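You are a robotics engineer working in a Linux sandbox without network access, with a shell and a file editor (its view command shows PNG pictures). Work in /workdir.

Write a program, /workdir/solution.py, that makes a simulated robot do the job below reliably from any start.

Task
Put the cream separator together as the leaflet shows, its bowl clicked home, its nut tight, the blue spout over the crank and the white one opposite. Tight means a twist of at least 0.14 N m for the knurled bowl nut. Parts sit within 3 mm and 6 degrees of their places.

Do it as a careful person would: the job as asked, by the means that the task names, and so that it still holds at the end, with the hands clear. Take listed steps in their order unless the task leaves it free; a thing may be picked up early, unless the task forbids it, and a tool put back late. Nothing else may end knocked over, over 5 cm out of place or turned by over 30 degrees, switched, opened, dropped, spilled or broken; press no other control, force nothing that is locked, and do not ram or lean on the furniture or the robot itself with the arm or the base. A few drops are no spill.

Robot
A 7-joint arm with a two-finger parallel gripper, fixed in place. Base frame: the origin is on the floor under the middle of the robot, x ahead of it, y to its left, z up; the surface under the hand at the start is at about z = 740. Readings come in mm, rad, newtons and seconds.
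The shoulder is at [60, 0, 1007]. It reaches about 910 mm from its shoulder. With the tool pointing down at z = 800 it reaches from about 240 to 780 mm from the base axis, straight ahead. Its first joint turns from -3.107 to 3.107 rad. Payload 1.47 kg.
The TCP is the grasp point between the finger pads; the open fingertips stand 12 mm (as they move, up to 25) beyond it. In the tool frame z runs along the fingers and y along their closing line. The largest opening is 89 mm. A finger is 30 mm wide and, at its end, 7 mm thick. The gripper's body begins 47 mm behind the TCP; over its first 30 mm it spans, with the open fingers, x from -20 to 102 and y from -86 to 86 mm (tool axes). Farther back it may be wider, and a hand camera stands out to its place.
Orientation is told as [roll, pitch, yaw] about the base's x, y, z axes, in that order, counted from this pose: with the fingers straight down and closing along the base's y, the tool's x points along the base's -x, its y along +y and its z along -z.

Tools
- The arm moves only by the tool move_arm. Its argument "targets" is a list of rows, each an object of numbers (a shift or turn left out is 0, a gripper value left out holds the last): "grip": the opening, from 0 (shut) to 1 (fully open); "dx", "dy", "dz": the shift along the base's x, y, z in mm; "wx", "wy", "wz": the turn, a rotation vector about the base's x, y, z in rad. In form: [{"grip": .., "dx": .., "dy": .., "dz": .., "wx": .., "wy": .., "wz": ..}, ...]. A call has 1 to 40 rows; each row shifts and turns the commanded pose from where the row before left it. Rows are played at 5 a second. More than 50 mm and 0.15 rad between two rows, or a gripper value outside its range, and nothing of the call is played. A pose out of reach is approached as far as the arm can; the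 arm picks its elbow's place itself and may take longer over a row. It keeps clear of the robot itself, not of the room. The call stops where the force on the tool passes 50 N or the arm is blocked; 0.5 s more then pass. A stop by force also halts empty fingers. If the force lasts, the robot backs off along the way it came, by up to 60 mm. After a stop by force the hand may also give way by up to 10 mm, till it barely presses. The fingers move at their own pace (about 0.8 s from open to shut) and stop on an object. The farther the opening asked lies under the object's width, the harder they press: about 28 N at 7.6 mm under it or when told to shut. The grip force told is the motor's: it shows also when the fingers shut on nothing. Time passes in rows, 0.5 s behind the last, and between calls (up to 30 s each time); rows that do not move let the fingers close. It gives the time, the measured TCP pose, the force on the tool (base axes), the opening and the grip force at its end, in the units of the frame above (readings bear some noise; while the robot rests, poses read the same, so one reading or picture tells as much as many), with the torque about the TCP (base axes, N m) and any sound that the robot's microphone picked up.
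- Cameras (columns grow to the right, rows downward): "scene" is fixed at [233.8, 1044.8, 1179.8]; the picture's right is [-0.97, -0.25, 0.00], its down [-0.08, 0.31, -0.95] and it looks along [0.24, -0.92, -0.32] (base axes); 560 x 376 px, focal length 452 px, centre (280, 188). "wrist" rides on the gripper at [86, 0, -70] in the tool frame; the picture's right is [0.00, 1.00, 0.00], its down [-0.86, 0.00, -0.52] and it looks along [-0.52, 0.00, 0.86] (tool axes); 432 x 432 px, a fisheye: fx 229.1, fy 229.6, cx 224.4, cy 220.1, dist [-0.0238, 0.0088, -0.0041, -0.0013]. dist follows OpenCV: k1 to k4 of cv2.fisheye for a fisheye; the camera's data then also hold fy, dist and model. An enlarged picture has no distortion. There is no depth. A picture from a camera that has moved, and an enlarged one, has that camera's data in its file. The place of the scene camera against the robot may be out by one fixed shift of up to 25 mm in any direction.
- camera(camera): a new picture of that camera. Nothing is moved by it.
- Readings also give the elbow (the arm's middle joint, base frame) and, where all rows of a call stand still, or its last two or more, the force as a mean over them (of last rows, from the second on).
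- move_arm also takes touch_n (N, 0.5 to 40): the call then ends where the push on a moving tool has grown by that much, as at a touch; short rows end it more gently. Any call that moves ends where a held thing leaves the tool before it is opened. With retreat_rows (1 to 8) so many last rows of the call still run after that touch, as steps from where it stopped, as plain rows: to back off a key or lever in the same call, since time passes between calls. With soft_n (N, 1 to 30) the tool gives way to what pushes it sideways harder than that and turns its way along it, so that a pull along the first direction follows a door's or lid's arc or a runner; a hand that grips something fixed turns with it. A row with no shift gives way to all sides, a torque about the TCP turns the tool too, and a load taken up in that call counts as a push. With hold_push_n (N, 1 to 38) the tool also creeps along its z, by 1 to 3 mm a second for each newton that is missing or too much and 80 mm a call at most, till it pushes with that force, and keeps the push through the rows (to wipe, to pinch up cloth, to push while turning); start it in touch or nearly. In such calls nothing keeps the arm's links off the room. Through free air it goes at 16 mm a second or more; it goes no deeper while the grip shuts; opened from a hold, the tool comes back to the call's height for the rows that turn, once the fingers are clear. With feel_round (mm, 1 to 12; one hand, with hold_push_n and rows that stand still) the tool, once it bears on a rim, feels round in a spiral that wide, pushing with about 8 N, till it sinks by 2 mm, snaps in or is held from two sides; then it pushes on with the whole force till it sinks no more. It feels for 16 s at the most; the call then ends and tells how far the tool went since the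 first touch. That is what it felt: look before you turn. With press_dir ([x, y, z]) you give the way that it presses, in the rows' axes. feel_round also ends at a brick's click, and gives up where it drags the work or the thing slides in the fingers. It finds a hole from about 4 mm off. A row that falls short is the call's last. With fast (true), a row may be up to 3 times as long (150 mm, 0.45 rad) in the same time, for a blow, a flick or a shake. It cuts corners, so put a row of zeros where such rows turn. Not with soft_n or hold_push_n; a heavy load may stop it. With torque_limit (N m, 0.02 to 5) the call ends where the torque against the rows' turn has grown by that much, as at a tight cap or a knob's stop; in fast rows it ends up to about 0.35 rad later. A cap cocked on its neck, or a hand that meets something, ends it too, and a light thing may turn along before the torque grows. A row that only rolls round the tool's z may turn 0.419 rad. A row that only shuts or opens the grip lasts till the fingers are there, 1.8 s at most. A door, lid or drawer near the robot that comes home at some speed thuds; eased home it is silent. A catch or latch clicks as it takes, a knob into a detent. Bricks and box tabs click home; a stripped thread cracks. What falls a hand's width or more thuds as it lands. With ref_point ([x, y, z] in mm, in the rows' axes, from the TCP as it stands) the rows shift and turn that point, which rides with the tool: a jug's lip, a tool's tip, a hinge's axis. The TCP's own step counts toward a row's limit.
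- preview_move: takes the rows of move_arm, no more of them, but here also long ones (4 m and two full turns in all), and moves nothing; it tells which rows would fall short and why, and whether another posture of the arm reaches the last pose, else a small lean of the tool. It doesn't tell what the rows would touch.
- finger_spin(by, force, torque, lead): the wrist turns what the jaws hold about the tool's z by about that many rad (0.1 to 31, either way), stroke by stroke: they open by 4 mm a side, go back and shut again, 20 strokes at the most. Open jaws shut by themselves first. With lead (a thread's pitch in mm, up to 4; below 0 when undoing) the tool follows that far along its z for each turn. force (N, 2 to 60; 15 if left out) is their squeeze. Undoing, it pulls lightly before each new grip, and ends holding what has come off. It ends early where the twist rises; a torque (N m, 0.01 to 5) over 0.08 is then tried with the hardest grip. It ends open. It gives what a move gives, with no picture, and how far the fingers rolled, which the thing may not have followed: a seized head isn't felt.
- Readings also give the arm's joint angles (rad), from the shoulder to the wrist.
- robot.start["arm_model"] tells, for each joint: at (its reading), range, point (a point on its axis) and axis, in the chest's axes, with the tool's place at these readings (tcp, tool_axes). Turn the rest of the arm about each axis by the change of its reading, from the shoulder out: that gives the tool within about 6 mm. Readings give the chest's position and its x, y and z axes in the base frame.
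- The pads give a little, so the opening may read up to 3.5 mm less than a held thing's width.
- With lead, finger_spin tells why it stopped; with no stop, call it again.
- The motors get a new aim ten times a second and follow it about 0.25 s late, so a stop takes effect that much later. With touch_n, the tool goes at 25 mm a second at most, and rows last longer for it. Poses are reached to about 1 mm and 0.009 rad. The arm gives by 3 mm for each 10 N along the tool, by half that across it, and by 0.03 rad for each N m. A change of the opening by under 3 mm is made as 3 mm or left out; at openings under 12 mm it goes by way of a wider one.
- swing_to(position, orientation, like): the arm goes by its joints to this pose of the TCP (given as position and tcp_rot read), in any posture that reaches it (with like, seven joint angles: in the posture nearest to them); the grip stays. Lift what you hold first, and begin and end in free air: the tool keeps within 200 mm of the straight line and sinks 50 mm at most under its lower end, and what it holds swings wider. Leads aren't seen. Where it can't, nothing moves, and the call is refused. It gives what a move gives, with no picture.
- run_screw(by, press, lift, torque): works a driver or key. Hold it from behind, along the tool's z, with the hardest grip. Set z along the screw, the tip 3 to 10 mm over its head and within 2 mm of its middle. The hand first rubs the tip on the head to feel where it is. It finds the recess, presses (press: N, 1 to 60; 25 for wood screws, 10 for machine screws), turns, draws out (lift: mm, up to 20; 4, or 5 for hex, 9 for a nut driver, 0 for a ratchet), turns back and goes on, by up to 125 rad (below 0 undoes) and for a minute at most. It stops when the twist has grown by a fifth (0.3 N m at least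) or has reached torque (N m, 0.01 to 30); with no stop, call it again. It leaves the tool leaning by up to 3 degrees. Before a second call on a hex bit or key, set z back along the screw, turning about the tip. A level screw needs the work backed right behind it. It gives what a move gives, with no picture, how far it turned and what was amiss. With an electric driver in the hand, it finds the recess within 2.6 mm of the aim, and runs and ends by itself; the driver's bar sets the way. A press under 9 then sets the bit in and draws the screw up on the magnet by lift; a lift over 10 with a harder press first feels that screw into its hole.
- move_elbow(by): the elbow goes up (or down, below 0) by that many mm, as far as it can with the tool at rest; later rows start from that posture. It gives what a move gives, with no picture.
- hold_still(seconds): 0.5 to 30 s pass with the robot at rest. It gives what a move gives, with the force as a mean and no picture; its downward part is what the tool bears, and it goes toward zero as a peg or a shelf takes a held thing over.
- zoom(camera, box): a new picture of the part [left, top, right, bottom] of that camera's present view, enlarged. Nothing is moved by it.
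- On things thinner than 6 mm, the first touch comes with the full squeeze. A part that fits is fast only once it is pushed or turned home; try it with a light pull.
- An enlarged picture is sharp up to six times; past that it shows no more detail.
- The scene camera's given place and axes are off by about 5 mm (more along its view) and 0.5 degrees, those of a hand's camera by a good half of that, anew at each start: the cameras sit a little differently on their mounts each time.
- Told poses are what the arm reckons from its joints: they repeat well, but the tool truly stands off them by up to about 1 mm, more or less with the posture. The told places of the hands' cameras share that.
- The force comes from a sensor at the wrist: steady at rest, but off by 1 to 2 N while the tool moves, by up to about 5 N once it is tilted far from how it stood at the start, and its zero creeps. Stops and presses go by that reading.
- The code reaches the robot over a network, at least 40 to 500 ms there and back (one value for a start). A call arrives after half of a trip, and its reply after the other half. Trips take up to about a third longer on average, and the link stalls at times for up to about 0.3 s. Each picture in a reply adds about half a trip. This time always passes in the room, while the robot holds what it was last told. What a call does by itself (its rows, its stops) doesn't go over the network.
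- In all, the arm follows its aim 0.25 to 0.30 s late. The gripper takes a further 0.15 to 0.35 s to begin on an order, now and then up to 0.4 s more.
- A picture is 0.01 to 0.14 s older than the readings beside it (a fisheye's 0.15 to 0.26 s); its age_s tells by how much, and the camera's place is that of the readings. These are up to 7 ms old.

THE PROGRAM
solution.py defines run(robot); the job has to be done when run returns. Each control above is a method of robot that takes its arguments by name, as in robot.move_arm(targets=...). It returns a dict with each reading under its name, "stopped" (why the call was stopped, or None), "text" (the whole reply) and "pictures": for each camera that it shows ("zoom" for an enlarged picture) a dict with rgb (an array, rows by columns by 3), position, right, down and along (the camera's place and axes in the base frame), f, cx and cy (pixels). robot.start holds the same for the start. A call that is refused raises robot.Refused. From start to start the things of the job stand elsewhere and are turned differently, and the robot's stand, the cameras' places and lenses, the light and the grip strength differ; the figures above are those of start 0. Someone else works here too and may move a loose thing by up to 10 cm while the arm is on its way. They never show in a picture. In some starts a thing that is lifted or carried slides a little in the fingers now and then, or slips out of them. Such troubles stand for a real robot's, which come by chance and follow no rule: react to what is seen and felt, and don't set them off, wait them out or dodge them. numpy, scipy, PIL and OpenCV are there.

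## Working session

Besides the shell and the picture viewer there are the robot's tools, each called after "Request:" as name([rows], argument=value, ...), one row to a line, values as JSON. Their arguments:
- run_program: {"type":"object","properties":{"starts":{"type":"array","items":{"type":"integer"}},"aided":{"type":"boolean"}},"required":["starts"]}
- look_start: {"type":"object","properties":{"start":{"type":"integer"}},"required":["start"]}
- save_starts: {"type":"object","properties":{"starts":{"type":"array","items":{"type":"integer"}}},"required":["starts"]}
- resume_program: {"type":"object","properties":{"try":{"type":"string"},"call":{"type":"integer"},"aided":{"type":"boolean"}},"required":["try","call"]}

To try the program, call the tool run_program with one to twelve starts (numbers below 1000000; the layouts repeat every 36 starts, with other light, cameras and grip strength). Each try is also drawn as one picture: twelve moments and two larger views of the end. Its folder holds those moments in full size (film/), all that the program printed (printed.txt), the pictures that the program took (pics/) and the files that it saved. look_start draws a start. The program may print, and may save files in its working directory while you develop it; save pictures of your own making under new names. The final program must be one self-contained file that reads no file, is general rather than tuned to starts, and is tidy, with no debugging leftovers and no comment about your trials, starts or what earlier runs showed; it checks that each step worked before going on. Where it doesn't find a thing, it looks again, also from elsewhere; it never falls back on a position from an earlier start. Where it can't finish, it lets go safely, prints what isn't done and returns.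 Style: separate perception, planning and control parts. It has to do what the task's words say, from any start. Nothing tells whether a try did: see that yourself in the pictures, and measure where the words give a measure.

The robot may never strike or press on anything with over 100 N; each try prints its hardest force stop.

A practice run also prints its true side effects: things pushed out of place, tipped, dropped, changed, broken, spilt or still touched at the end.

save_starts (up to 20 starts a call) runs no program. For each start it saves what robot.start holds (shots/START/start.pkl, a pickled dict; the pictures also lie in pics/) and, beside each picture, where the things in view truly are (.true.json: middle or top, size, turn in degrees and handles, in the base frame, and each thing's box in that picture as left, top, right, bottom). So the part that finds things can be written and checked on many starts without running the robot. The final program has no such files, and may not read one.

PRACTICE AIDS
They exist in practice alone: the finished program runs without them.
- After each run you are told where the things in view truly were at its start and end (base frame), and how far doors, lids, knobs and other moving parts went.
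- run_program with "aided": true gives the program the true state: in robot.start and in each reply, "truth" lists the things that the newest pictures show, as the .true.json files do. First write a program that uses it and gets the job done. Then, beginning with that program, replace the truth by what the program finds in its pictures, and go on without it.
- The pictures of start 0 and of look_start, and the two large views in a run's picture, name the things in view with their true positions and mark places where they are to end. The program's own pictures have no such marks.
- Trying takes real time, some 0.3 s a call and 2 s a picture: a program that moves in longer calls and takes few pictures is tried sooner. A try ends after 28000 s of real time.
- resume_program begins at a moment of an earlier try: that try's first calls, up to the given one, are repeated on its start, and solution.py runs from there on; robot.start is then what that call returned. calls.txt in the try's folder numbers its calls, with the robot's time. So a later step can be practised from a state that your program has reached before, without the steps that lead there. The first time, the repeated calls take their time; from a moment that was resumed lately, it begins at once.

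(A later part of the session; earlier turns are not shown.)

```bash
cd /workdir && cat dev/src/30_vision.py
```

```text
# ======================================================================== perception: pictures and fits

MOUNT = Pose([86.0, 0.0, -70.0], Rotation.from_matrix(
    np.array([[0, 1, 0], [-0.8555, 0, -0.5178], [-0.5178, 0, 0.8555]]).T).as_matrix())


def finger_reach(gap):
    """How far the fingertips stand beyond the TCP; they swing forward as they shut."""
    return math.sqrt(55.0 ** 2 - (gap / 2 - 9.0) ** 2) - 30.0


def sample(image, uv, method=cv2.INTER_LINEAR):
    flat = np.clip(uv.reshape(-1, 2), -9, 9999)
    block = np.zeros((len(flat) // 256 + 1, 256, 2), np.float32)
    block.reshape(-1, 2)[:len(flat)] = flat
    values = cv2.remap(image, block, None, method, borderMode=cv2.BORDER_REPLICATE)
    return values.reshape(-1, *image.shape[2:])[:len(flat)].reshape(uv.shape[:-1] + image.shape[2:])


def ramp(values, low, high):
    return np.clip((values - low) / (high - low), 0, 1)


class Rig:
    """What is known of the wrist camera: the fixed offset of its told poses from the arm's,
    how it really sits on its mount, and how the table's wood looks to it."""

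    def __init__(self):
        self.offset = np.zeros(6)
        self.seat = Pose([0, 0, 0])
        self.woods = []

    def mount_pose(self, told):
        return Pose(told.p - self.offset[:3], turn(-self.offset[3:]) @ told.R)


class Picture:
    """An undistorted picture of the wrist camera (whose x is right, y down and z along)."""

    def __init__(self, data, rig, tool, gap):
        self.rgb, self.rig, self.gap = np.asarray(data["rgb"]), rig, gap
        self.f, self.centre = data["f"], np.array([data["cx"], data["cy"]]) - 0.5
        axes = np.array([data["right"], data["down"], data["along"]], float).T
        self.told = Pose(data["position"], Rotation.from_matrix(axes).as_matrix())
        expected = tool @ MOUNT
        self.offset = np.r_[self.told.p - expected.p, turn_vector(self.told.R @ expected.R.T)]
        self.place()
        self.tone = cv2.GaussianBlur(np.sqrt(self.rgb.astype(np.float32) + 8), (0, 0), 0.9)
        self.cache, self.heeded, self.depths = {}, np.ones(self.rgb.shape[:2], np.float32), self.finger_depths()

    def outside(self, outlines):
        """For each pixel, 1 if it shows none of these things (each a set of points), else 0."""
        mask = np.ones(self.rgb.shape[:2], np.float32)
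        for points in outlines:
            if self.shows(points).any():
                cv2.fillConvexPoly(mask, cv2.convexHull(np.int32(np.clip(self.project(points), -9999, 9999))), 0)
        return cv2.erode(mask, np.ones((9, 9)))

    def behind(self, outlines):
        """A copy in which whatever these things hide counts as out of view."""
        other = copy.copy(self)
        other.depths = self.depths * self.outside(outlines)
        return other

    def without(self, outlines):
        """A copy in which no edge or colour of these things is heeded."""
        other = copy.copy(self)
        other.cache, other.heeded = {}, self.outside(outlines)
        return other

    def place(self):
        """Sets the camera's and the tool's pose by the rig's present calibration."""
        mount = self.rig.mount_pose(self.told)
        self.camera, self.tool = mount @ self.rig.seat, mount @ MOUNT.inverse()

    def project(self, points, camera=None):
        camera = camera or self.camera
        local = (points - camera.p) @ camera.R
        return self.centre + self.f * local[..., :2] / np.maximum(local[..., 2:], 1e-3)

    def normals(self, points, tangents):
        along = unit(self.project(points + 0.1 * tangents) - self.project(points))
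        return np.stack([-along[..., 1], along[..., 0]], -1)

    def scale(self, point):
        """Pixels for each mm at this place."""
        return self.f / max((point - self.camera.p) @ self.camera.axis, 1.0)

    def finger_depths(self):
        """For each pixel, how far along the view a finger is met."""
        rows, columns = np.mgrid[:self.rgb.shape[0]:2, :self.rgb.shape[1]:2]
        camera = self.tool.inverse() @ self.camera
        rays = np.dstack([(np.dstack([columns, rows]) - self.centre) / self.f, np.ones(rows.shape)]) @ camera.R.T
        tip, half, depths = finger_reach(self.gap), self.gap / 2, np.full(rows.shape, 1e4, np.float32)
        for side in (-1, 1):
            for outer, end in ((half + 9, tip + 0.5), (half + 24, tip - 30)):
                a = (np.array([-16, side * (half - 0.3), -60]) - camera.p) / (rays + 1e-9)
                b = (np.array([16, side * outer, end]) - camera.p) / (rays + 1e-9)
                enter = np.minimum(a, b).max(-1)
                depths = np.where(enter < np.maximum(a, b).min(-1), np.minimum(enter, depths), depths)
        depths = cv2.resize(cv2.erode(depths.astype(np.float32), np.ones((2, 2))), self.rgb.shape[1::-1],
                            interpolation=cv2.INTER_NEAREST)
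        return np.pad(depths[4:-4, 4:-4], 4)

    def shows(self, points):
        """Which points lie inside the picture and not behind a finger."""
        depth = (points - self.camera.p) @ self.camera.axis
        return (depth > 10) & (depth < sample(self.depths, self.project(points), cv2.INTER_NEAREST))

    def probe(self, image, points, shifts):
        """An image's values at the points (columns) under each of the shifts (rows), and which are in view."""
        own, moved = np.float32((points - self.camera.p) @ self.camera.R), np.float32(shifts @ self.camera.R)
        x, y, depth = (np.add.outer(moved[:, k], own[:, k]) for k in range(3))
        scale = np.float32(self.f) / np.maximum(depth, np.float32(10))
        u, v = x * scale + np.float32(self.centre[0]), y * scale + np.float32(self.centre[1])
        seen = (depth > 10) & (depth < cv2.remap(self.depths, u, v, cv2.INTER_NEAREST))
        return cv2.remap(image, u, v, cv2.INTER_LINEAR), seen

    def grain(self, blur):
        """Where thin edges lie and how they run (as cos and sin of twice their normal's angle)."""
        blur = round(max(blur, 1.0) * 2) / 2
        if "edges" not in self.cache:
            gx, gy = cv2.Sobel(self.tone, -1, 1, 0) / 8, cv2.Sobel(self.tone, -1, 0, 1) / 8
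            field = np.dstack([(gx * gx - gy * gy).sum(2), (2 * gx * gy).sum(2)])
            power = np.linalg.norm(field, axis=2) + 1e-9
            ridge = (power / cv2.dilate(power, np.ones((3, 3)))) ** 2
            self.cache["edges"] = field * (self.heeded * ridge / (power + 0.15 ** 2))[..., None]
        if blur not in self.cache:
            self.cache[blur] = cv2.GaussianBlur(self.cache["edges"], (0, 0), blur) * (1.6 * blur)
        return self.cache[blur]

    def tints(self):
        """Each pixel's log ratios red/green and blue/green, and its log brightness."""
        if "tints" not in self.cache:
            light = np.log(cv2.GaussianBlur(self.rgb.astype(np.float32), (0, 0), 1.0) + 6)
            self.cache["tints"] = np.dstack([light[..., 0] - light[..., 1], light[..., 2] - light[..., 1],
                                             light.max(2)])
        return self.cache["tints"]

    def colour(self, name):
        """How well each pixel goes with a named colour (0 to 1), judged against the table's wood."""
        if name not in self.cache:
            red, blue, light = np.moveaxis(self.tints() - np.median(self.rig.woods, axis=0), 2, 0)
            neutral = ramp(blue - red, 0.08, 0.2) * ramp(blue - red, 1.0, 0.75)
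            rules = {
                "steel": lambda: neutral * ramp(light, -1.9, -1.5),
                "white": lambda: neutral * ramp(light, -0.35, -0.1),
                "black": lambda: ramp(light, -0.7, -1.1) * ramp(blue - red, -0.2, 0.0),
                "blue": lambda: ramp(blue - red, 0.7, 1.0),
                "brass": lambda: ramp(blue, -0.35, -0.6) * ramp(red + 0.8 * blue, 0.2, 0.0),
                "amber": lambda: ramp(blue - red, -0.35, -0.6),
                "orange": lambda: ramp(red, 0.3, 0.5) * ramp(blue, -0.05, -0.2) * ramp(red + 0.8 * blue, -0.1, 0.1),
                "red": lambda: ramp(red, 0.2, 0.4) * ramp(blue, -0.15, 0.05),
                "wood": lambda: ramp(blue - red, 0.2, 0.1) * ramp(np.abs(red + 0.8 * blue), 0.2, 0.1),
            }
            self.cache[name] = np.float32(self.heeded * rules[name]())
        return self.cache[name]

    def nearest_edges(self, points, tangents, spread):
        """For each model point: the likeliest edge point across it, the normal, and how clear that edge is."""
        uv, normal = self.project(points), self.normals(points, tangents)
        along = normal[:, ::-1] * [1, -1]
        steps = np.arange(-int(2.5 * spread + 3), int(2.5 * spread + 3) + 1)
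        line = uv[:, None] + steps[:, None] * normal[:, None]
        tone = sum(sample(self.tone, line + k * along[:, None]) for k in (-2, 0, 2)) / 3
        slope = np.linalg.norm(tone[:, 2:] - tone[:, :-2], axis=2) / 2
        middle = slope[:, 1:-1]
        worth = ((middle >= slope[:, :-2]) & (middle > slope[:, 2:])) * middle / (middle + 0.15)
        worth = worth * np.exp(-0.5 * (steps[2:-2] / spread) ** 2)
        best = worth.argmax(1)
        a, b, c = (slope[np.arange(len(best)), best + k] for k in range(3))
        offset = steps[best + 2] + np.clip(0.5 * (a - c) / np.minimum(a - 2 * b + c, -1e-6), -0.5, 0.5)
        return uv + offset[:, None] * normal, normal, (worth.max(1) > 0) * b ** 2 / (b ** 2 + 0.1 ** 2)


def edge_model(shape, pose, picture, step):
    """The edges of a part at this pose that its own body does not hide, in the base frame."""
    points, tangents = shape.edges(pose.inverse().apply(picture.camera.p), step)
    return pose.apply(points), tangents @ pose.R.T


def match(shape, pose, shifts, pictures, tolerance):
    """For each shift of the pose: how well the part's edges and its colours agree with the pictures,
    and how many pictures' worth of it is in view."""
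    edge, colour, edge_count, colour_count = np.zeros((4, len(shifts)))
    for picture in pictures:
        if not picture.shows(pose.apply([0, 0, shape.height / 2]) + shifts).any() and len(pictures) > 1:
            continue
        points, tangents = edge_model(shape, pose, picture, max(3.0, 2.5 * tolerance))
        if len(points) < 10:
            continue
        nx, ny = np.float32(picture.normals(points, tangents).T)
        grain, seen = picture.probe(picture.grain(tolerance * picture.scale(pose.p)), points, shifts)
        agreement = np.clip(grain[..., 0] * (nx * nx - ny * ny) + grain[..., 1] * 2 * nx * ny, -1, 1)
        edge += (agreement * seen).mean(1)
        edge_count += seen.mean(1)
        patches = shape.surface() if is_fallen(pose) else shape.patches(pose.inverse().apply(picture.camera.p))
        for name, spots in patches.items():
            likeness, seen = picture.probe(picture.colour(name), pose.apply(spots), shifts)
            colour += (likeness * seen).mean(1) / len(patches)
            colour_count += seen.mean(1) / len(patches)
    colour = np.where(colour_count > 0.05, colour / np.maximum(colour_count, 0.05), 0.5)
    return edge / np.maximum(edge_count, 0.8), colour, edge_count


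def contrast(shape, pose, pictures):
    """How much more the colour of a plain part shows just inside its outline than just outside it."""
    step, count = 0.0, 0.0
    for picture in pictures:
        if picture.shows(pose.apply([[0, 0, 0], [0, 0, shape.height]])).any():
            points, _ = shape.edges(pose.inverse().apply(picture.camera.p), 3.0)
            sides = np.array([pose.apply(points * [scale, scale, 1]) for scale in (0.75, 1.25)])
            inside, outside = sample(picture.colour(max(filter(None, shape.colours))), picture.project(sides))
            share = picture.shows(sides).all(0) / max(len(points), 1)
            step, count = step + (inside - outside) @ share, count + share.sum()
    return step / max(count, 0.8)


def square(reach, step):
    """Horizontal shifts on a grid."""
    line = np.arange(-reach, reach + step / 2, step)
    return np.stack(np.meshgrid(line, line, [0.0]), -1).reshape(-1, 3)


def best_shift(shape, pose, shifts, pictures, tolerance):
    """The best of the shifted poses, and its score."""
    edge, colour, _ = match(shape, pose, shifts, pictures, tolerance)
    score = edge * (0.25 + 0.75 * colour)
    return pose.shifted(shifts[score.argmax()]), float(score.max())


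def solve_edges(residuals, weights, x, slack, scale):
    """One robust step for parameters x that are expected within their slack of zero."""
    free = np.flatnonzero(slack)
    r = residuals(x)
    jacobian = np.array([(residuals(x + np.eye(len(x))[k] * slack[k] * 1e-3) - r) * 1e3 for k in free]).T
    step = np.zeros(len(free))
    for _ in range(6):
        w = weights / (1 + ((r + jacobian @ step) / scale) ** 2) / (2 * scale) ** 2
        step = -np.linalg.solve(jacobian.T @ (jacobian * w[:, None]) + np.eye(len(free)),
                                jacobian.T @ (w * r) + x[free] / slack[free])
    x = x.copy()
    x[free] += step * slack[free]
    return x


def observe(shape, pose, picture, spread):
    """Model points (in the part's frame) with the picture's edges that are nearest to them."""
    points, tangents = edge_model(shape, pose, picture, 1.5)
    seen = picture.shows(points)
    points, tangents = points[seen], tangents[seen]
    return (pose.inverse().apply(points),) + picture.nearest_edges(points, tangents, spread)


def fit(shape, pose, pictures, slack, reach=1.5):
    """Refines a pose on the pictures' edges. Slack holds how far it may be off (three shifts, three turns about
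    its own axes); reach is how far edges are looked for. Gives the pose and the share of the edges that were found."""
    slack, pivot = np.array(slack, float), pose.apply([0, 0, shape.height / 2])

    def moved(x):
        rotation = turn(pose.R @ x[3:])
        return Pose(pivot + x[:3] + rotation @ (pose.p - pivot), rotation @ pose.R)

    def residuals(x):
        at = moved(x)
        return np.concatenate([((picture.project(at.apply(local)) - found) * normal).sum(1)
                               for picture, (local, found, normal, _) in zip(pictures, seen)])

    x = np.zeros(6)
    widest = max(reach * np.median([picture.scale(pivot) for picture in pictures]), 2.0)
    for spread in np.geomspace(widest, 1.5, 5):
        seen = [observe(shape, moved(x), picture, spread) for picture in pictures]
        weights = np.concatenate([entry[3] for entry in seen])
        if len(weights) < 20:
            return pose, 0.0
        x = solve_edges(residuals, weights, x, slack, 0.5 * spread)
    return moved(x), float(np.mean(weights * np.exp(-0.5 * (residuals(x) / 1.3) ** 2)))


def calibrate(rig, shape, pose, pictures):
    """Finds how the camera sits on its mount from pictures of one upright thing, taken from several sides.
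    Gives that thing's pose and the share of its edges that were found."""
    rig.offset = np.mean([picture.offset for picture in pictures], axis=0)
    mounts = [rig.mount_pose(picture.told) for picture in pictures]
    slack = np.r_[20, 20, 0, 3, 3, 3, [0.005] * 3, [0.12] * (3 * len(pictures))]

    def cameras(x):
        seat = Pose(x[3:6], turn(x[6:9]))
        return [(mount @ seat).shifted(x[9 + 3 * k:12 + 3 * k]) for k, mount in enumerate(mounts)]

    def residuals(x):
        return np.concatenate([((picture.project(pose.apply(local) + x[:3], camera) - found) * normal).sum(1)
                               for picture, camera, (local, found, normal, _) in zip(pictures, cameras(x), seen)])

    x = np.zeros(len(slack))
    seen = []
    for picture in pictures:
        picture.place()
        starts = [best_shift(shape, pose.shifted(UP * rise), square(16, 1.0), [picture], 0.7)[0]
                  for rise in range(-15, 16, 3)]
        alone, _ = max((fit(shape, start, [picture], [5, 5, 5, 0, 0, 0]) for start in starts), key=lambda entry: entry[1])
        seen.append(observe(shape, alone, picture, 1.5))
    for spread in (12, 4, 2, 1.5, 1.5):
        weights = np.concatenate([entry[3] for entry in seen])
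        x = solve_edges(residuals, weights, x, slack, 0.5 * spread)
        if spread < 4:
            for picture, camera in zip(pictures, cameras(x)):
                picture.camera = camera
            seen = [observe(shape, pose.shifted(x[:3]), picture, spread) for picture in pictures]
    weights = np.concatenate([entry[3] for entry in seen])
    rig.seat = Pose(x[3:6], turn(x[6:9]))
    return pose.shifted(x[:3]), float(np.mean(weights * np.exp(-0.5 * (residuals(x) / 1.3) ** 2)))
```

```bash
cd /workdir && cat dev/src/40_survey.py dev/src/45_closeup.py
```

```text
# ======================================================================== perception: finding things on the table

Thing = namedtuple("Thing", "kind pose score", defaults=(1.0,))

LEAST_SCORE, FAIR_SCORE, SURE_SCORE = 0.14, 0.23, 0.3


def by_score(thing):
    return thing.score


def work_area(step):
    """Places on the table that the arm can serve."""
    x, y = np.meshgrid(np.arange(210, 960, step), np.arange(-720, 760, step))
    return np.c_[x.ravel(), y.ravel(), np.full(x.size, TABLE_Z)]


def learn_wood(picture):
    """Notes the commonest tint over the work area, which is the bare table's."""
    places = work_area(6.0)
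    places = places[picture.shows(places) & (places[:, 0] > 340) & (np.abs(places[:, 1]) < 560)]
    tints = sample(picture.tints(), picture.project(places))
    warm = tints[(tints[:, 0] - tints[:, 1] > 0.15) & (tints[:, 2] > 4.2)]
    if len(warm) > 300:
        picture.rig.woods.append(np.median(warm, axis=0))


def near_edge(pictures):
    """The x of the table's near edge: there alone all views show a step in colour."""
    x, y = np.meshgrid(np.arange(150.0, 460, 2), np.arange(-500.0, 500, 10))
    places, steps, counts = np.dstack([x, y, np.full(x.shape, TABLE_Z)]), 0, 20
    for picture in pictures:
        tone, seen = sample(picture.tone, picture.project(places)), picture.shows(places)
        seen = seen[:, 4:] & seen[:, :-4]
        steps += (np.minimum(np.linalg.norm(tone[:, 4:] - tone[:, :-4], axis=2), 2.0) * seen).sum(0)
        counts += seen.sum(0)
    return float(x[0, 2 + np.argmax(steps / counts)])


def dot(radius):
    return cv2.getStructuringElement(cv2.MORPH_ELLIPSE, (2 * radius + 1, 2 * radius + 1))


class Ground:
    """A map of the table's top: where bare wood shows, and how far each place is from what stands
    round the parts (the walls, the leaflet, a jug). As an obstacle, all that counts as high."""

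    STEP = 4.0
    CORNER = np.array([0.0, -1000.0])

    def __init__(self, pictures):
        x, y = np.meshgrid(*(self.CORNER[k] + self.STEP * np.arange(n) for k, n in enumerate((290, 500))))
        self.places = np.dstack([x, y, np.full(x.shape, TABLE_Z)])
        wood = np.max([picture.shows(self.places) * sample(picture.colour("wood"), picture.project(self.places))
                       for picture in pictures], axis=0)
        self.bare = cv2.medianBlur(np.uint8(wood > 0.5), 5)
        blocks = cv2.morphologyEx(cv2.morphologyEx(1 - self.bare, cv2.MORPH_CLOSE, dot(3)), cv2.MORPH_OPEN, dot(10))
        _, labels, sizes, _ = cv2.connectedComponentsWithStats(blocks)
        large = blocks * (sizes[labels, cv2.CC_STAT_AREA] * self.STEP ** 2 > 200 ** 2)
        self.inland = self.STEP * cv2.distanceTransform(1 - large, cv2.DIST_L2, 5)
        self.edge, self.room, self.rack = near_edge(pictures), None, None

    def at(self, field, points):
        return sample(field, (points[..., :2] - self.CORNER) / self.STEP)

    def over_rack(self, places):
        """Which places lie over the rack's board."""
        if self.rack is None:
            return np.zeros(len(places), bool)
        board, pose = self.rack
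        return np.all(np.abs(pose.inverse().apply(places)[:, :2]) < board.half[:2], axis=1)

    def openness(self, place, radius):
        """How well a place suits a part of this radius (up to 1): there is bare wood round it, unlike round a drawing."""
        circle = (radius + 16) * np.array([level(a) for a in np.arange(24) * math.pi / 12])
        wood = self.at(np.float32(self.bare), place + circle).mean()
        inland = self.at(self.inland, place[None])[0] > 10
        return float(min(1, 0.3 + 2 * wood) * (1 if inland else 0.6) * (1 if place[0] > self.edge else 0.4))

    def fence_off(self, things):
        """Takes as taboo whatever is neither bare wood, nor one of the things, nor the robot's own side."""
        free = (self.bare > 0) | ((self.places[..., 0] < 400) & (self.places[..., 1] > -520))
        for thing in things:
            reach = SHAPES[thing.kind].radius + (40 if thing.kind == "body" else 15)
            free |= np.linalg.norm((self.places - middle_of(thing))[..., :2], axis=2) < reach
        taboo = cv2.morphologyEx(np.uint8(~free), cv2.MORPH_OPEN, dot(4))
        self.room = self.STEP * (cv2.distanceTransform(1 - taboo, cv2.DIST_L2, 5)
                                 - 0.3 * cv2.distanceTransform(taboo, cv2.DIST_L2, 5))

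    def distance(self, points):
        return self.at(self.room, points)


def rack_under(things):
    """The board that the discs and the plug wait on, as an obstacle."""
    (x, y), (length, width), degrees = cv2.minAreaRect(np.float32([thing.pose.p[:2] for thing in things]))
    return Block(length + 82, width + 82, RACK_HEIGHT), Pose([x, y, TABLE_Z], turn(UP * math.radians(degrees)))


def resting(kind, R, floor, place):
    """The pose of a part that is turned by R and rests at the floor's height, its middle over this place."""
    middle = R @ [0, 0, SHAPES[kind].height / 2]
    return Pose([place[0] - middle[0], place[1] - middle[1], floor + SHAPES[kind].lowest(R)], R)


def middle_of(thing):
    return thing.pose.apply([0, 0, SHAPES[thing.kind].height / 2])


def floor_under(thing):
    return thing.pose.p[2] - SHAPES[thing.kind].lowest(thing.pose.R)


def outlines_of(things):
    """A set of points round each of the things, and one round each of their attachments."""
    return [(thing.pose @ at).apply(shape.skin()) for thing in things
            for shape, at in [(SHAPES[thing.kind], Pose([0, 0, 0])), *model_of(thing.kind).attachments]]


def tilts(angles, count):
    """Turns that tilt an upright part by each of the angles, in so many directions."""
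    return [turn(angle * level(2 * math.pi * k / count))
            for angle in angles for k in range(1 if angle in (0, math.pi) else count)]


def fallen_turns(kind, angles):
    """The same for a fallen part; the longer it is, the more directions it takes."""
    return tilts(angles, max(16, int(SHAPES[kind].height / 2.2)))


def search(kind, turns, pictures, places):
    """Tries a part resting on each of the places in each of these turns; gives the best few."""
    shape, found, peaks = shapes_at(Pose([0, 0, 0], turns[0]))[kind], [], []
    cells = np.floor(places[:, :2] / 70).astype(int) @ [1000, 1]
    for cell in np.unique(cells):
        members = places[cells == cell]
        middle = members.mean(0)
        found += [best_shift(shape, resting(kind, R, middle[2], middle), members - middle, pictures, 3.0) for R in turns]
    for pose, score in sorted(found, key=lambda entry: -entry[1]):
        if score > 0.04 and len(peaks) < 14 and all(apart(pose.p, other.pose.p) > 15 for other in peaks):
            pose, score = best_shift(shape, pose, square(6, 1.0), pictures, 1.0)
            if pose.tilt > 0.01:
                pose, _ = fit(shape, pose, pictures, [3, 3, 2, 0.1, 0.1, 0], 3.0)
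                pose, score = best_shift(shape, pose, square(1, 1.0), pictures, 1.0)
            peaks.append(Thing(kind, pose, score))
    return peaks


def find_turn(thing, pictures):
    """The thing with its crank or tube turned as the pictures show, and how clearly they show it."""
    marks, upright = MARKED[thing.kind], Pose(thing.pose.p, turn_onto(UP, thing.pose.axis))

    def clearness(angle):
        pose = upright @ Pose([0, 0, 0], turn(UP * angle))
        return float(np.mean([match(shape, pose @ at, np.zeros((1, 3)), pictures, 1.0)[0][0]
                              + contrast(shape, pose @ at, pictures) for shape, at in marks.attachments]))

    angle = max(np.radians(np.arange(0, 360, 0.5)), key=clearness)
    return thing._replace(pose=upright @ Pose([0, 0, 0], turn(UP * angle))), clearness(angle)


def with_turn(thing, pictures):
    return find_turn(thing, pictures)[0] if thing.kind in MARKED else thing


def overlap(a, b):
    return apart(middle_of(a), middle_of(b)) < max(SHAPES[a.kind].radius, SHAPES[b.kind].radius)


def beside(spots, things):
    """The spots that none of the things covers."""
    for thing in things:
        spots = spots[np.linalg.norm((spots - middle_of(thing))[:, :2], axis=1) > SHAPES[thing.kind].radius + 8]
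    return spots


class Finds:
    """The candidates that some pictures give for the wanted things (a count for each kind), beside the known ones."""

    def __init__(self, pictures, ground, wanted, known, mistakes):
        self.pictures, self.ground, self.wanted, self.known, self.mistakes = pictures, ground, wanted, list(known), mistakes
        self.candidates = []
        places = beside(work_area(5.0), known)
        self.places = places[np.any([picture.shows(places) for picture in pictures], axis=0)]
        floor = self.places[(ground.at(ground.inland, self.places) > 20) & (self.places[:, 0] > ground.edge + 25)]
        self.floor = floor + np.outer(ground.over_rack(floor), UP * RACK_HEIGHT)

    def gather(self, kind, turns, spots):
        """Searches the spots. A find counts for less where a close look has proved one like it to be a mistake."""
        for thing in search(kind, turns, self.pictures, spots):
            doubts = sum(other.kind == kind and apart(other.pose.p, thing.pose.p) < 15 for other in self.mistakes)
            weight = 0.7 ** doubts * self.ground.openness(middle_of(thing), SHAPES[kind].radius)
            self.candidates.append(thing._replace(score=thing.score * weight))

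    def best(self, least):
        """The best candidates that overlap neither each other nor known things, as many of a kind as are wanted."""
        chosen = []
        for thing in sorted(self.candidates, key=by_score, reverse=True):
            room = self.wanted[thing.kind] - sum(other.kind == thing.kind for other in chosen)
            if room > 0 and thing.score > least and not any(overlap(thing, other) for other in chosen + self.known):
                chosen.append(thing)
        return chosen

    def lacking(self, least, most_tilt=math.inf):
        """The kinds that no find of this score and tilt accounts for, each with the floor that such finds leave free."""
        settled = [thing for thing in self.best(least) if thing.pose.tilt < most_tilt]
        return [(kind, beside(self.floor, settled)) for kind in self.wanted - Counter(thing.kind for thing in settled)]


def survey(pictures, ground, wanted, known=(), mistakes=(), astray=False):
    """Finds the wanted things in the pictures. Till it is clearly seen, a part is looked for as it waits,
    then leaning on something, and if it is astray also fallen over or propped up anyhow."""
    if astray:
        pictures = [picture.without(outlines_of(known)) for picture in pictures]
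    finds = Finds(pictures, ground, wanted, known, mistakes)
    for kind in wanted:
        for spots in [finds.places + UP * REST_HEIGHT.get(kind, 0)] + [finds.floor] * astray:
            finds.gather(kind, tilts([0], 1), spots)
    for kind, spots in finds.lacking(SURE_SCORE, 0.01):
        if kind not in ("body", "plug") and (astray or kind not in REST_HEIGHT):
            finds.gather(kind, tilts([0, 0.32] + [0.65] * astray, 10), spots)
    if astray:
        for kind, spots in finds.lacking(SURE_SCORE, 0.01):
            if kind in FALLEN_TILTS:
                finds.gather(kind, fallen_turns(kind, FALLEN_TILTS[kind]), spots)
        for kind, spots in finds.lacking(FAIR_SCORE):
            if kind in FALLEN_TILTS:
                finds.gather(kind, fallen_turns(kind, PROPPED_TILTS), spots)
    return [with_turn(thing, pictures) for thing in finds.best(LEAST_SCORE)]


def is_in_doubt(thing, pictures):
    """Whether the pictures show the place of a thing that was never clearly seen, or show it without the thing."""
    edge, _, count = match(shapes_at(thing.pose)[thing.kind], thing.pose, square(3, 1.0), pictures, 1.0)
    return count.max() > 0.7 and (thing.score < FAIR_SCORE or edge.max() < 0.5 * min(thing.score, 0.4))


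# ======================================================================== perception: close looks

CLEAR_TUBE, CLEAR_HELD_TUBE = 0.8, 1.1


def is_clear(thing):
    """Whether enough of a thing's edges were found to trust its pose; the nut's knurl blurs its own."""
    return thing.score > (0.36 if thing.kind == "nut" else 0.55)


class Fitter:
    """Fits one part's shape to some pictures, within a slack of so many mm (for each axis) and rad."""

    def __init__(self, kind, pictures, shapes=STANDING):
        self.kind, self.shape, self.pictures = kind, shapes[kind], pictures

    def refined(self, pose, shift, tilt, reach=1.5):
        return Thing(self.kind, *fit(self.shape, pose, self.pictures, [*shift, tilt, tilt, 0], reach))

    def polished(self, thing, shift, tilt):
        """Rims that lie side by side can trap a fit, so it is begun anew from all round while that makes it clearer."""
        for _ in range(4):
            middle = Pose(middle_of(thing), thing.pose.R)
            sight = unit(middle.p - self.pictures[0].camera.p)
            steps = [1.5 * axis for axis in np.eye(3)] + [1.5 * sight, 3.5 * sight]
            moves = [Pose(sign * step * np.sign(shift)) for step in steps for sign in (-1, 1)]
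            moves += [middle @ Pose([0, 0, 0], R) @ middle.inverse() for R in tilts([tilt], 4) if tilt]
            other = max((self.refined(move @ thing.pose, shift, tilt) for move in moves), key=by_score)
            thing, gain = max(thing, other, key=by_score), other.score - thing.score
            if gain < 0.01:
                break
        return thing

    def best_of(self, poses, shifts, tolerance, shift, tilt):
        """Tries the poses under all the shifts and gives the clearest fit that the first, or the likeliest few, lead to."""
        tries = sorted((best_shift(self.shape, pose, shifts, self.pictures, tolerance) for pose in poses),
                       key=lambda entry: -entry[1])
        starts = poses[:1] + [pose for pose, score in tries[:4] if score > 0.1]
        best = max((self.refined(pose, shift, tilt) for pose in starts), key=by_score)
        return self.polished(best, shift, tilt) if tries[0][1] > 0.1 else best._replace(score=0.0)


def better(found, other, margin):
    """The other find if it is clearer by more than the margin, else the first."""
    return other if other.score > found.score + margin else found


def stood_upright(found, plain, fitter):
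    """A thing that seems to lean a little, set upright (turned as plain) on the table or its holder if that fits as well."""
    for floor in {TABLE_Z, TABLE_Z + REST_HEIGHT.get(found.kind, 0)}:
        if abs(floor_under(found) - floor) < 8:
            upright = Pose([*middle_of(found)[:2], floor], plain)
            found = better(found, fitter.best_of([upright], square(12, 1.0), 0.7, [2, 2, 0], 0), -0.06)
    return found


def laid_down(found, floor, fitter):
    """A fallen thing, laid as it rests on a level top (the table or the rack, by this height) if that fits as well.
    The slender plug shows least of its depth."""
    floor = TABLE_Z + RACK_HEIGHT * (floor > TABLE_Z + RACK_HEIGHT / 2)
    for tilt in FALLEN_TILTS.get(found.kind, []):
        if abs(tilt - found.pose.tilt) < 0.2 and abs(floor_under(found) - floor) < 16:
            R = turn(UP * bearing(found.pose.axis)) @ turn([0, tilt, 0])
            pose = resting(found.kind, R, floor, middle_of(found))
            pose, _ = best_shift(fitter.shape, pose, square(14, 1.0), fitter.pictures, 1.0)
            other = Thing(found.kind, *fit(fitter.shape, pose, fitter.pictures, [2, 2, 0, 0.05, 0, 0], 3.0))
            found = better(found, other, -0.22 if found.kind == "plug" and is_clear(other) else -0.06)
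    return found


def with_tube(found, pictures, least):
    """A spout turned as its tube shows, if that is clear enough; any other thing as it is."""
    turned, clearness = find_turn(found, pictures) if found.kind in MARKED and is_clear(found) else (found, 0.0)
    return turned if clearness > least else found


def locate(thing, pictures):
    """A thing at rest, as it is seen near the pose where it is believed to be, or else leaning or turned over there.
    One view tells little of a slight tilt or of depth, so the thing's natural way of resting is preferred."""
    fitter, propped = Fitter(thing.kind, pictures, shapes_at(thing.pose)), thing.pose.tilt > 0.005
    plain = thing.pose.R if is_fallen(thing.pose) else turn_onto(thing.pose.axis, UP) @ thing.pose.R
    floor, middle = floor_under(thing), middle_of(thing)
    found = fitter.best_of([thing.pose], square(10, 1.0), 0.7, [2, 2, 2 * propped], 0.05 * propped)
    if found.score < 0.7 and (thing.kind != "nut" or not is_clear(found)):
        poses = [resting(thing.kind, R @ plain, floor, middle) for R in tilts((0, 0.1, 0.22, 0.36), 10)]
        sight = middle - pictures[0].camera.p
        shifts = np.vstack([square(12, 1.5) + rise * sight / sight[2] for rise in (-7, 0, 7)])
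        found = better(found, fitter.best_of(poses, shifts, 1.0, [2, 2, 2], 0.06), 0.1)
    if found.score < 0.7 and math.pi in FALLEN_TILTS.get(thing.kind, []) and math.sin(thing.pose.tilt) < 0.4:
        poses = [resting(thing.kind, R @ turn([math.pi, 0, 0]) @ plain, floor, middle) for R in tilts((0, 0.15, 0.3), 8)]
        found = better(found, fitter.best_of(poses, square(12, 1.5), 1.0, [2, 2, 2], 0.06), 0.1)
    if 0.005 < found.pose.tilt < 0.25:
        found = stood_upright(found, plain, fitter)
    elif is_fallen(found.pose):
        found = laid_down(found, floor, fitter)
    return with_tube(found, pictures, CLEAR_TUBE)


def locate_tipped_ring(ring, pictures):
    """The ring once it has been pushed off its stand at one side."""
    poses = [resting("ring", R, TABLE_Z, ring.pose.p) for R in tilts((0, 0.2, 0.3, 0.4), 12)]
    poses += [Pose(ring.pose.p + UP * 1.5, R) for R in tilts((0.07,), 8)] + [ring.pose]
    return Fitter("ring", pictures).best_of(poses, square(24, 1.5), 1.0, [2, 2, 2], 0.06)


def rib_bearing(ring, picture):
    """The bearing of a rib of the ring's stand: the ribs' wood is redder than the table's."""
    angles = np.radians(np.arange(0, 360, 2.0))
    redness = picture.tints()[..., 0] - picture.tints()[..., 1]
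    eye, votes = picture.camera.p - ring.pose.p, np.zeros(len(angles))
    for radius, height in ((28, 0), (29.3, 0), (35, -3), (35, -6), (35, -9)):
        spots = np.c_[radius * np.cos(angles), radius * np.sin(angles), np.full(len(angles), height)]
        sight = spots[:, None] + np.arange(1, 30, 0.5)[:, None] * unit(eye - spots)[:, None]
        seen = RING_ON_STAND.distance(sight.reshape(-1, 3)).reshape(len(spots), -1).min(1) > 0.4
        seen &= picture.shows(ring.pose.p + spots)
        values = sample(redness, picture.project(ring.pose.p + spots))
        sides = np.maximum(np.roll(values, 6), np.roll(values, -6))
        votes += np.clip(values - sides, -0.05, 0.15) * (seen & np.roll(seen, 6) & np.roll(seen, -6))
    votes = sum(np.roll(votes.reshape(4, -1).sum(0), k) for k in range(-2, 3))
    return float(angles[votes.argmax()])


def locate_held(held, picture):
    """A part's pose in the tool's frame. It is looked for where it was, then wherever it may have slid;
    the farther that is, the clearer it has to be."""
    def worth(thing):
        return thing.score - 0.03 * min(np.linalg.norm(middle_of(thing) - middle_of(believed)), 4)

    fitter, believed = Fitter(held.kind, [picture], SHAPES), held._replace(pose=picture.tool @ held.pose)
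    found = fitter.refined(believed.pose, [0.7, 0.7, 0.7], 0.012, 0.5)
    if found.score < held.score - 0.04:
        pads = Pose([0, 0, finger_reach(picture.gap) - 5])
        swings = [[0, angle, 0] for angle in (0, 0.06, -0.06, 0.13, -0.13, 0.22, -0.22, 0.35, -0.35)]
        swings += [[angle, 0, 0] for angle in (0.04, -0.04, 0.1, -0.1, 0.17, -0.17, 0.26, -0.26)]
        poses = [picture.tool @ pads.turned(turn(swing)) @ pads.inverse() @ held.pose for swing in swings]
        slides = lattice(np.arange(-12, 13), [-1.5, 0, 1.5], np.arange(-10, 17)) @ picture.tool.R.T
        found = max(found, fitter.polished(found, [2, 2, 2], 0.04),
                    fitter.best_of(poses, slides, 0.7, [2, 2, 2], 0.04), key=worth)
    return found._replace(pose=picture.tool.inverse() @ with_tube(found, [picture], CLEAR_HELD_TUBE).pose)


def locate_on_machine(kind, seat, pictures):
    """A part on the machine's axis: on its seat, or else caught higher up or askew. A spout has to show its tube."""
    fitter = Fitter(kind, pictures)
    found = fitter.best_of([seat], lattice([-1, 0, 1], [-1, 0, 1], np.arange(-1, 2.1, 0.5)), 0.5, [1, 1, 1.5], 0.03)
    if found.score < 0.65 or not is_home(found, seat):
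        poses = [seat.turned(R) for R in tilts((0, 0.1, 0.22), 8)]
        shifts = lattice(np.arange(-6, 7, 1.5), np.arange(-6, 7, 1.5), np.arange(-1, 16, 1.5))
        higher = fitter.best_of([seat], lattice([-1, 0, 1], [-1, 0, 1], np.arange(2, 70)), 0.7, [2, 2, 2], 0.05)
        for other in (higher, fitter.best_of(poses, shifts, 1.0, [2, 2, 2], 0.06)):
            found = better(found, other, 0.08)
    if kind in MARKED and is_clear(found):
        found, clearness = find_turn(found, pictures)
        found = found._replace(score=found.score * (clearness > CLEAR_TUBE))
    return found


def is_home(thing, seat, twist=0.04):
    """Whether a part sits well within the 3 mm and 6 degrees that the job allows."""
    offset = seat.inverse() @ thing.pose
    turned = abs(bearing(offset.R[:, 0])) if thing.kind in MARKED else 0.0
    play, tilt = (1.4, 0.035) if thing.kind in ("disc", "ring") else (2.0, 0.06)
    return abs(offset.p[2]) < play and apart(middle_of(thing), seat.p) < 2.4 and offset.tilt < tilt and turned < twist


def lies_between(thing, low, high):
    """Whether a part is home on a seat that may be anywhere between these two."""
    return is_home(thing, Pose([*low.p[:2], np.clip(thing.pose.p[2], low.p[2], high.p[2])], low.R))


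class Scene:
    """What is known of the table: the machine, the parts on it, those that lie about, and what is in the way."""

    def __init__(self, body, pictures):
        self.body, self.machine, self.ground = body, body.pose, Ground(pictures)
        self.loose, self.mounted, self.mistakes, self.pegs, self.stand = [], [], [], [], None
        self.update(pictures)
        self.ground.fence_off(self.loose + [body])

    def update(self, pictures, astray=False):
        """Drops the parts that new pictures leave in doubt, and looks in them for all that are missing."""
        pictures = [picture.behind(outlines_of(self.mounted + [self.body])) for picture in pictures]
        self.loose = [thing for thing in self.loose if not is_in_doubt(thing, pictures)]
        self.loose += survey(pictures, self.ground, self.missing(), self.loose + [self.body], self.mistakes, astray)
        self.note_rack()

    def is_waiting(self, thing):
        """Whether a part sits level on its peg, in its socket or on its stand."""
        height = thing.pose.p[2] - TABLE_Z - REST_HEIGHT.get(thing.kind, math.inf)
        astray = thing.kind == "ring" and self.ground.over_rack(thing.pose.p[None])[0]
        return abs(height) < 3.5 and thing.pose.tilt < 0.15 and not astray

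    def note_rack(self):
        """Places the rack by the parts that wait on it, unless its known pegs account for them."""
        waiting = [thing for thing in self.loose if self.is_waiting(thing) and thing.kind != "ring"]
        if sum(all(apart(thing.pose.p, peg.p) > 12 for peg in self.pegs) for thing in waiting) > 1:
            self.pegs, self.ground.rack = [Pose([*thing.pose.p[:2], TABLE_Z]) for thing in waiting], rack_under(waiting)

    def missing(self):
        return Counter(ORDER) - Counter(thing.kind for thing in self.loose + self.mounted)

    def is_sure_of(self, kind):
        return not self.missing()[kind] and all(thing.score > FAIR_SCORE for thing in self.loose if thing.kind == kind)

    def next_of(self, kind):
        """The loose part of this kind that lies nearest to the machine, or None."""
        return min((thing for thing in self.loose if thing.kind == kind),
                   key=lambda thing: apart(thing.pose.p, self.machine.p), default=None)

    def forget(self, thing):
        self.loose = [other for other in self.loose if other is not thing]

    def strike_out(self, thing):
        """Forgets a find that has led to nothing, and trusts the next one like it less."""
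        self.forget(thing)
        self.mistakes.append(thing)

    def seat(self, kind):
        """Where the next part of this kind belongs."""
        height = SEATS[kind].home + DISC_PITCH * sum(thing.kind == kind for thing in self.mounted)
        return self.machine @ Pose(UP * height, turn(UP * SEATS[kind].turn))

    def top(self):
        """The height of the highest thing on the table, which is the machine with what is on it."""
        return max(thing.pose.p[2] + SHAPES[thing.kind].height for thing in self.loose + self.mounted + [self.body])

    def obstacles(self, but=None):
        """All that the hand keeps clear of, but for a thing that it is after and the peg or stand that bears it."""
        things = [thing for thing in self.loose + self.mounted + [self.body] if thing is not but]
        holders = [(PEG, peg) for peg in self.pegs] + [(STAND, self.stand)] * bool(self.stand)
        return ([(OUTLINES.get(thing.kind, SHAPES[thing.kind]), thing.pose) for thing in things]
                + [(shape, pose) for shape, pose in holders if not but or apart(pose.p, but.pose.p) > 0.8 * shape.radius]
                + [self.ground.rack] * bool(self.ground.rack) + [(self.ground, Pose([0, 0, 0]))])
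```

```bash
cd /workdir && awk 'length>120{print FILENAME":"FNR": "$0}' dev/src/*.py; cat dev/stress_plug.py
```

```text
dev/src/30_vision.py:302:         alone, _ = max((fit(shape, start, [picture], [5, 5, 5, 0, 0, 0]) for start in starts), key=lambda entry: entry[1])
dev/src/40_survey.py:76:         """How well a place suits a part of this radius (up to 1): there is bare wood round it, unlike round a drawing."""
dev/src/40_survey.py:140:         found += [best_shift(shape, resting(kind, R, middle[2], middle), members - middle, pictures, 3.0) for R in turns]
dev/src/40_survey.py:183:         self.pictures, self.ground, self.wanted, self.known, self.mistakes = pictures, ground, wanted, list(known), mistakes
dev/src/40_survey.py:207:         """The kinds that no find of this score and tilt accounts for, each with the floor that such finds leave free."""
dev/src/45_closeup.py:37:         """Tries the poses under all the shifts and gives the clearest fit that the first, or the likeliest few, lead to."""
dev/src/45_closeup.py:51:     """A thing that seems to lean a little, set upright (turned as plain) on the table or its holder if that fits as well."""
dev/src/45_closeup.py:92:         poses = [resting(thing.kind, R @ turn([math.pi, 0, 0]) @ plain, floor, middle) for R in tilts((0, 0.15, 0.3), 8)]
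dev/src/45_closeup.py:234:                 + [(shape, pose) for shape, pose in holders if not but or apart(pose.p, but.pose.p) > 0.8 * shape.radius]
dev/src/50_planning.py:75:     return min((float(solid.distance(pose.inverse().apply(points)).min()) for solid, pose in obstacles), default=math.inf)
dev/src/50_planning.py:84:     """The room for a load (points in the tool's frame) on a way; none at all where a thing leaves less than the least."""
dev/src/50_planning.py:260:     usable (given the part in the tool's frame) accepts; or None. One like a pose that was tried before counts for less."""
dev/src/50_planning.py:262:     others = [(solid, pose) for solid, pose in obstacles if solid.distance(pose.inverse().apply([thing.pose.p]))[0] < 260]
dev/src/50_planning.py:336:     straight up as far as it reaches, then tipping outward and going inward. Gives the room on that way and its poses."""
dev/src/60_control.py:61:         count = int(np.clip(math.ceil(max(np.linalg.norm(shift) / step, np.linalg.norm(rotation) / 0.12)), 1, 40 - rest))
dev/src/70_handling.py:85:         """Looks for a part on the machine from where the hand is and, unless it is plainly home, from two more sides."""
dev/src/70_handling.py:138:         """Shuts the fingers on a part. For one that lies flat they are pressed down, and shut just enough to hold it."""
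dev/src/80_job.py:160:         pushes = [Grasp(RING_PUSH, bearing(out) + side * math.pi / 2, tip, 0) for side in (-1, 1) for tip in (0.6, 0.75)]
def experiment(job):
    rng = np.random.default_rng(int(np.abs(job.arm.pose.p).sum() * 10))
    done = set()
    def plan(kind):
        if kind in done: return None
        done.add(kind)
        return rng.uniform(90, 330) if kind in ('plug', 'top disc', 'white spout') else None
    FAULT['plan'] = plan
    full(job)
```

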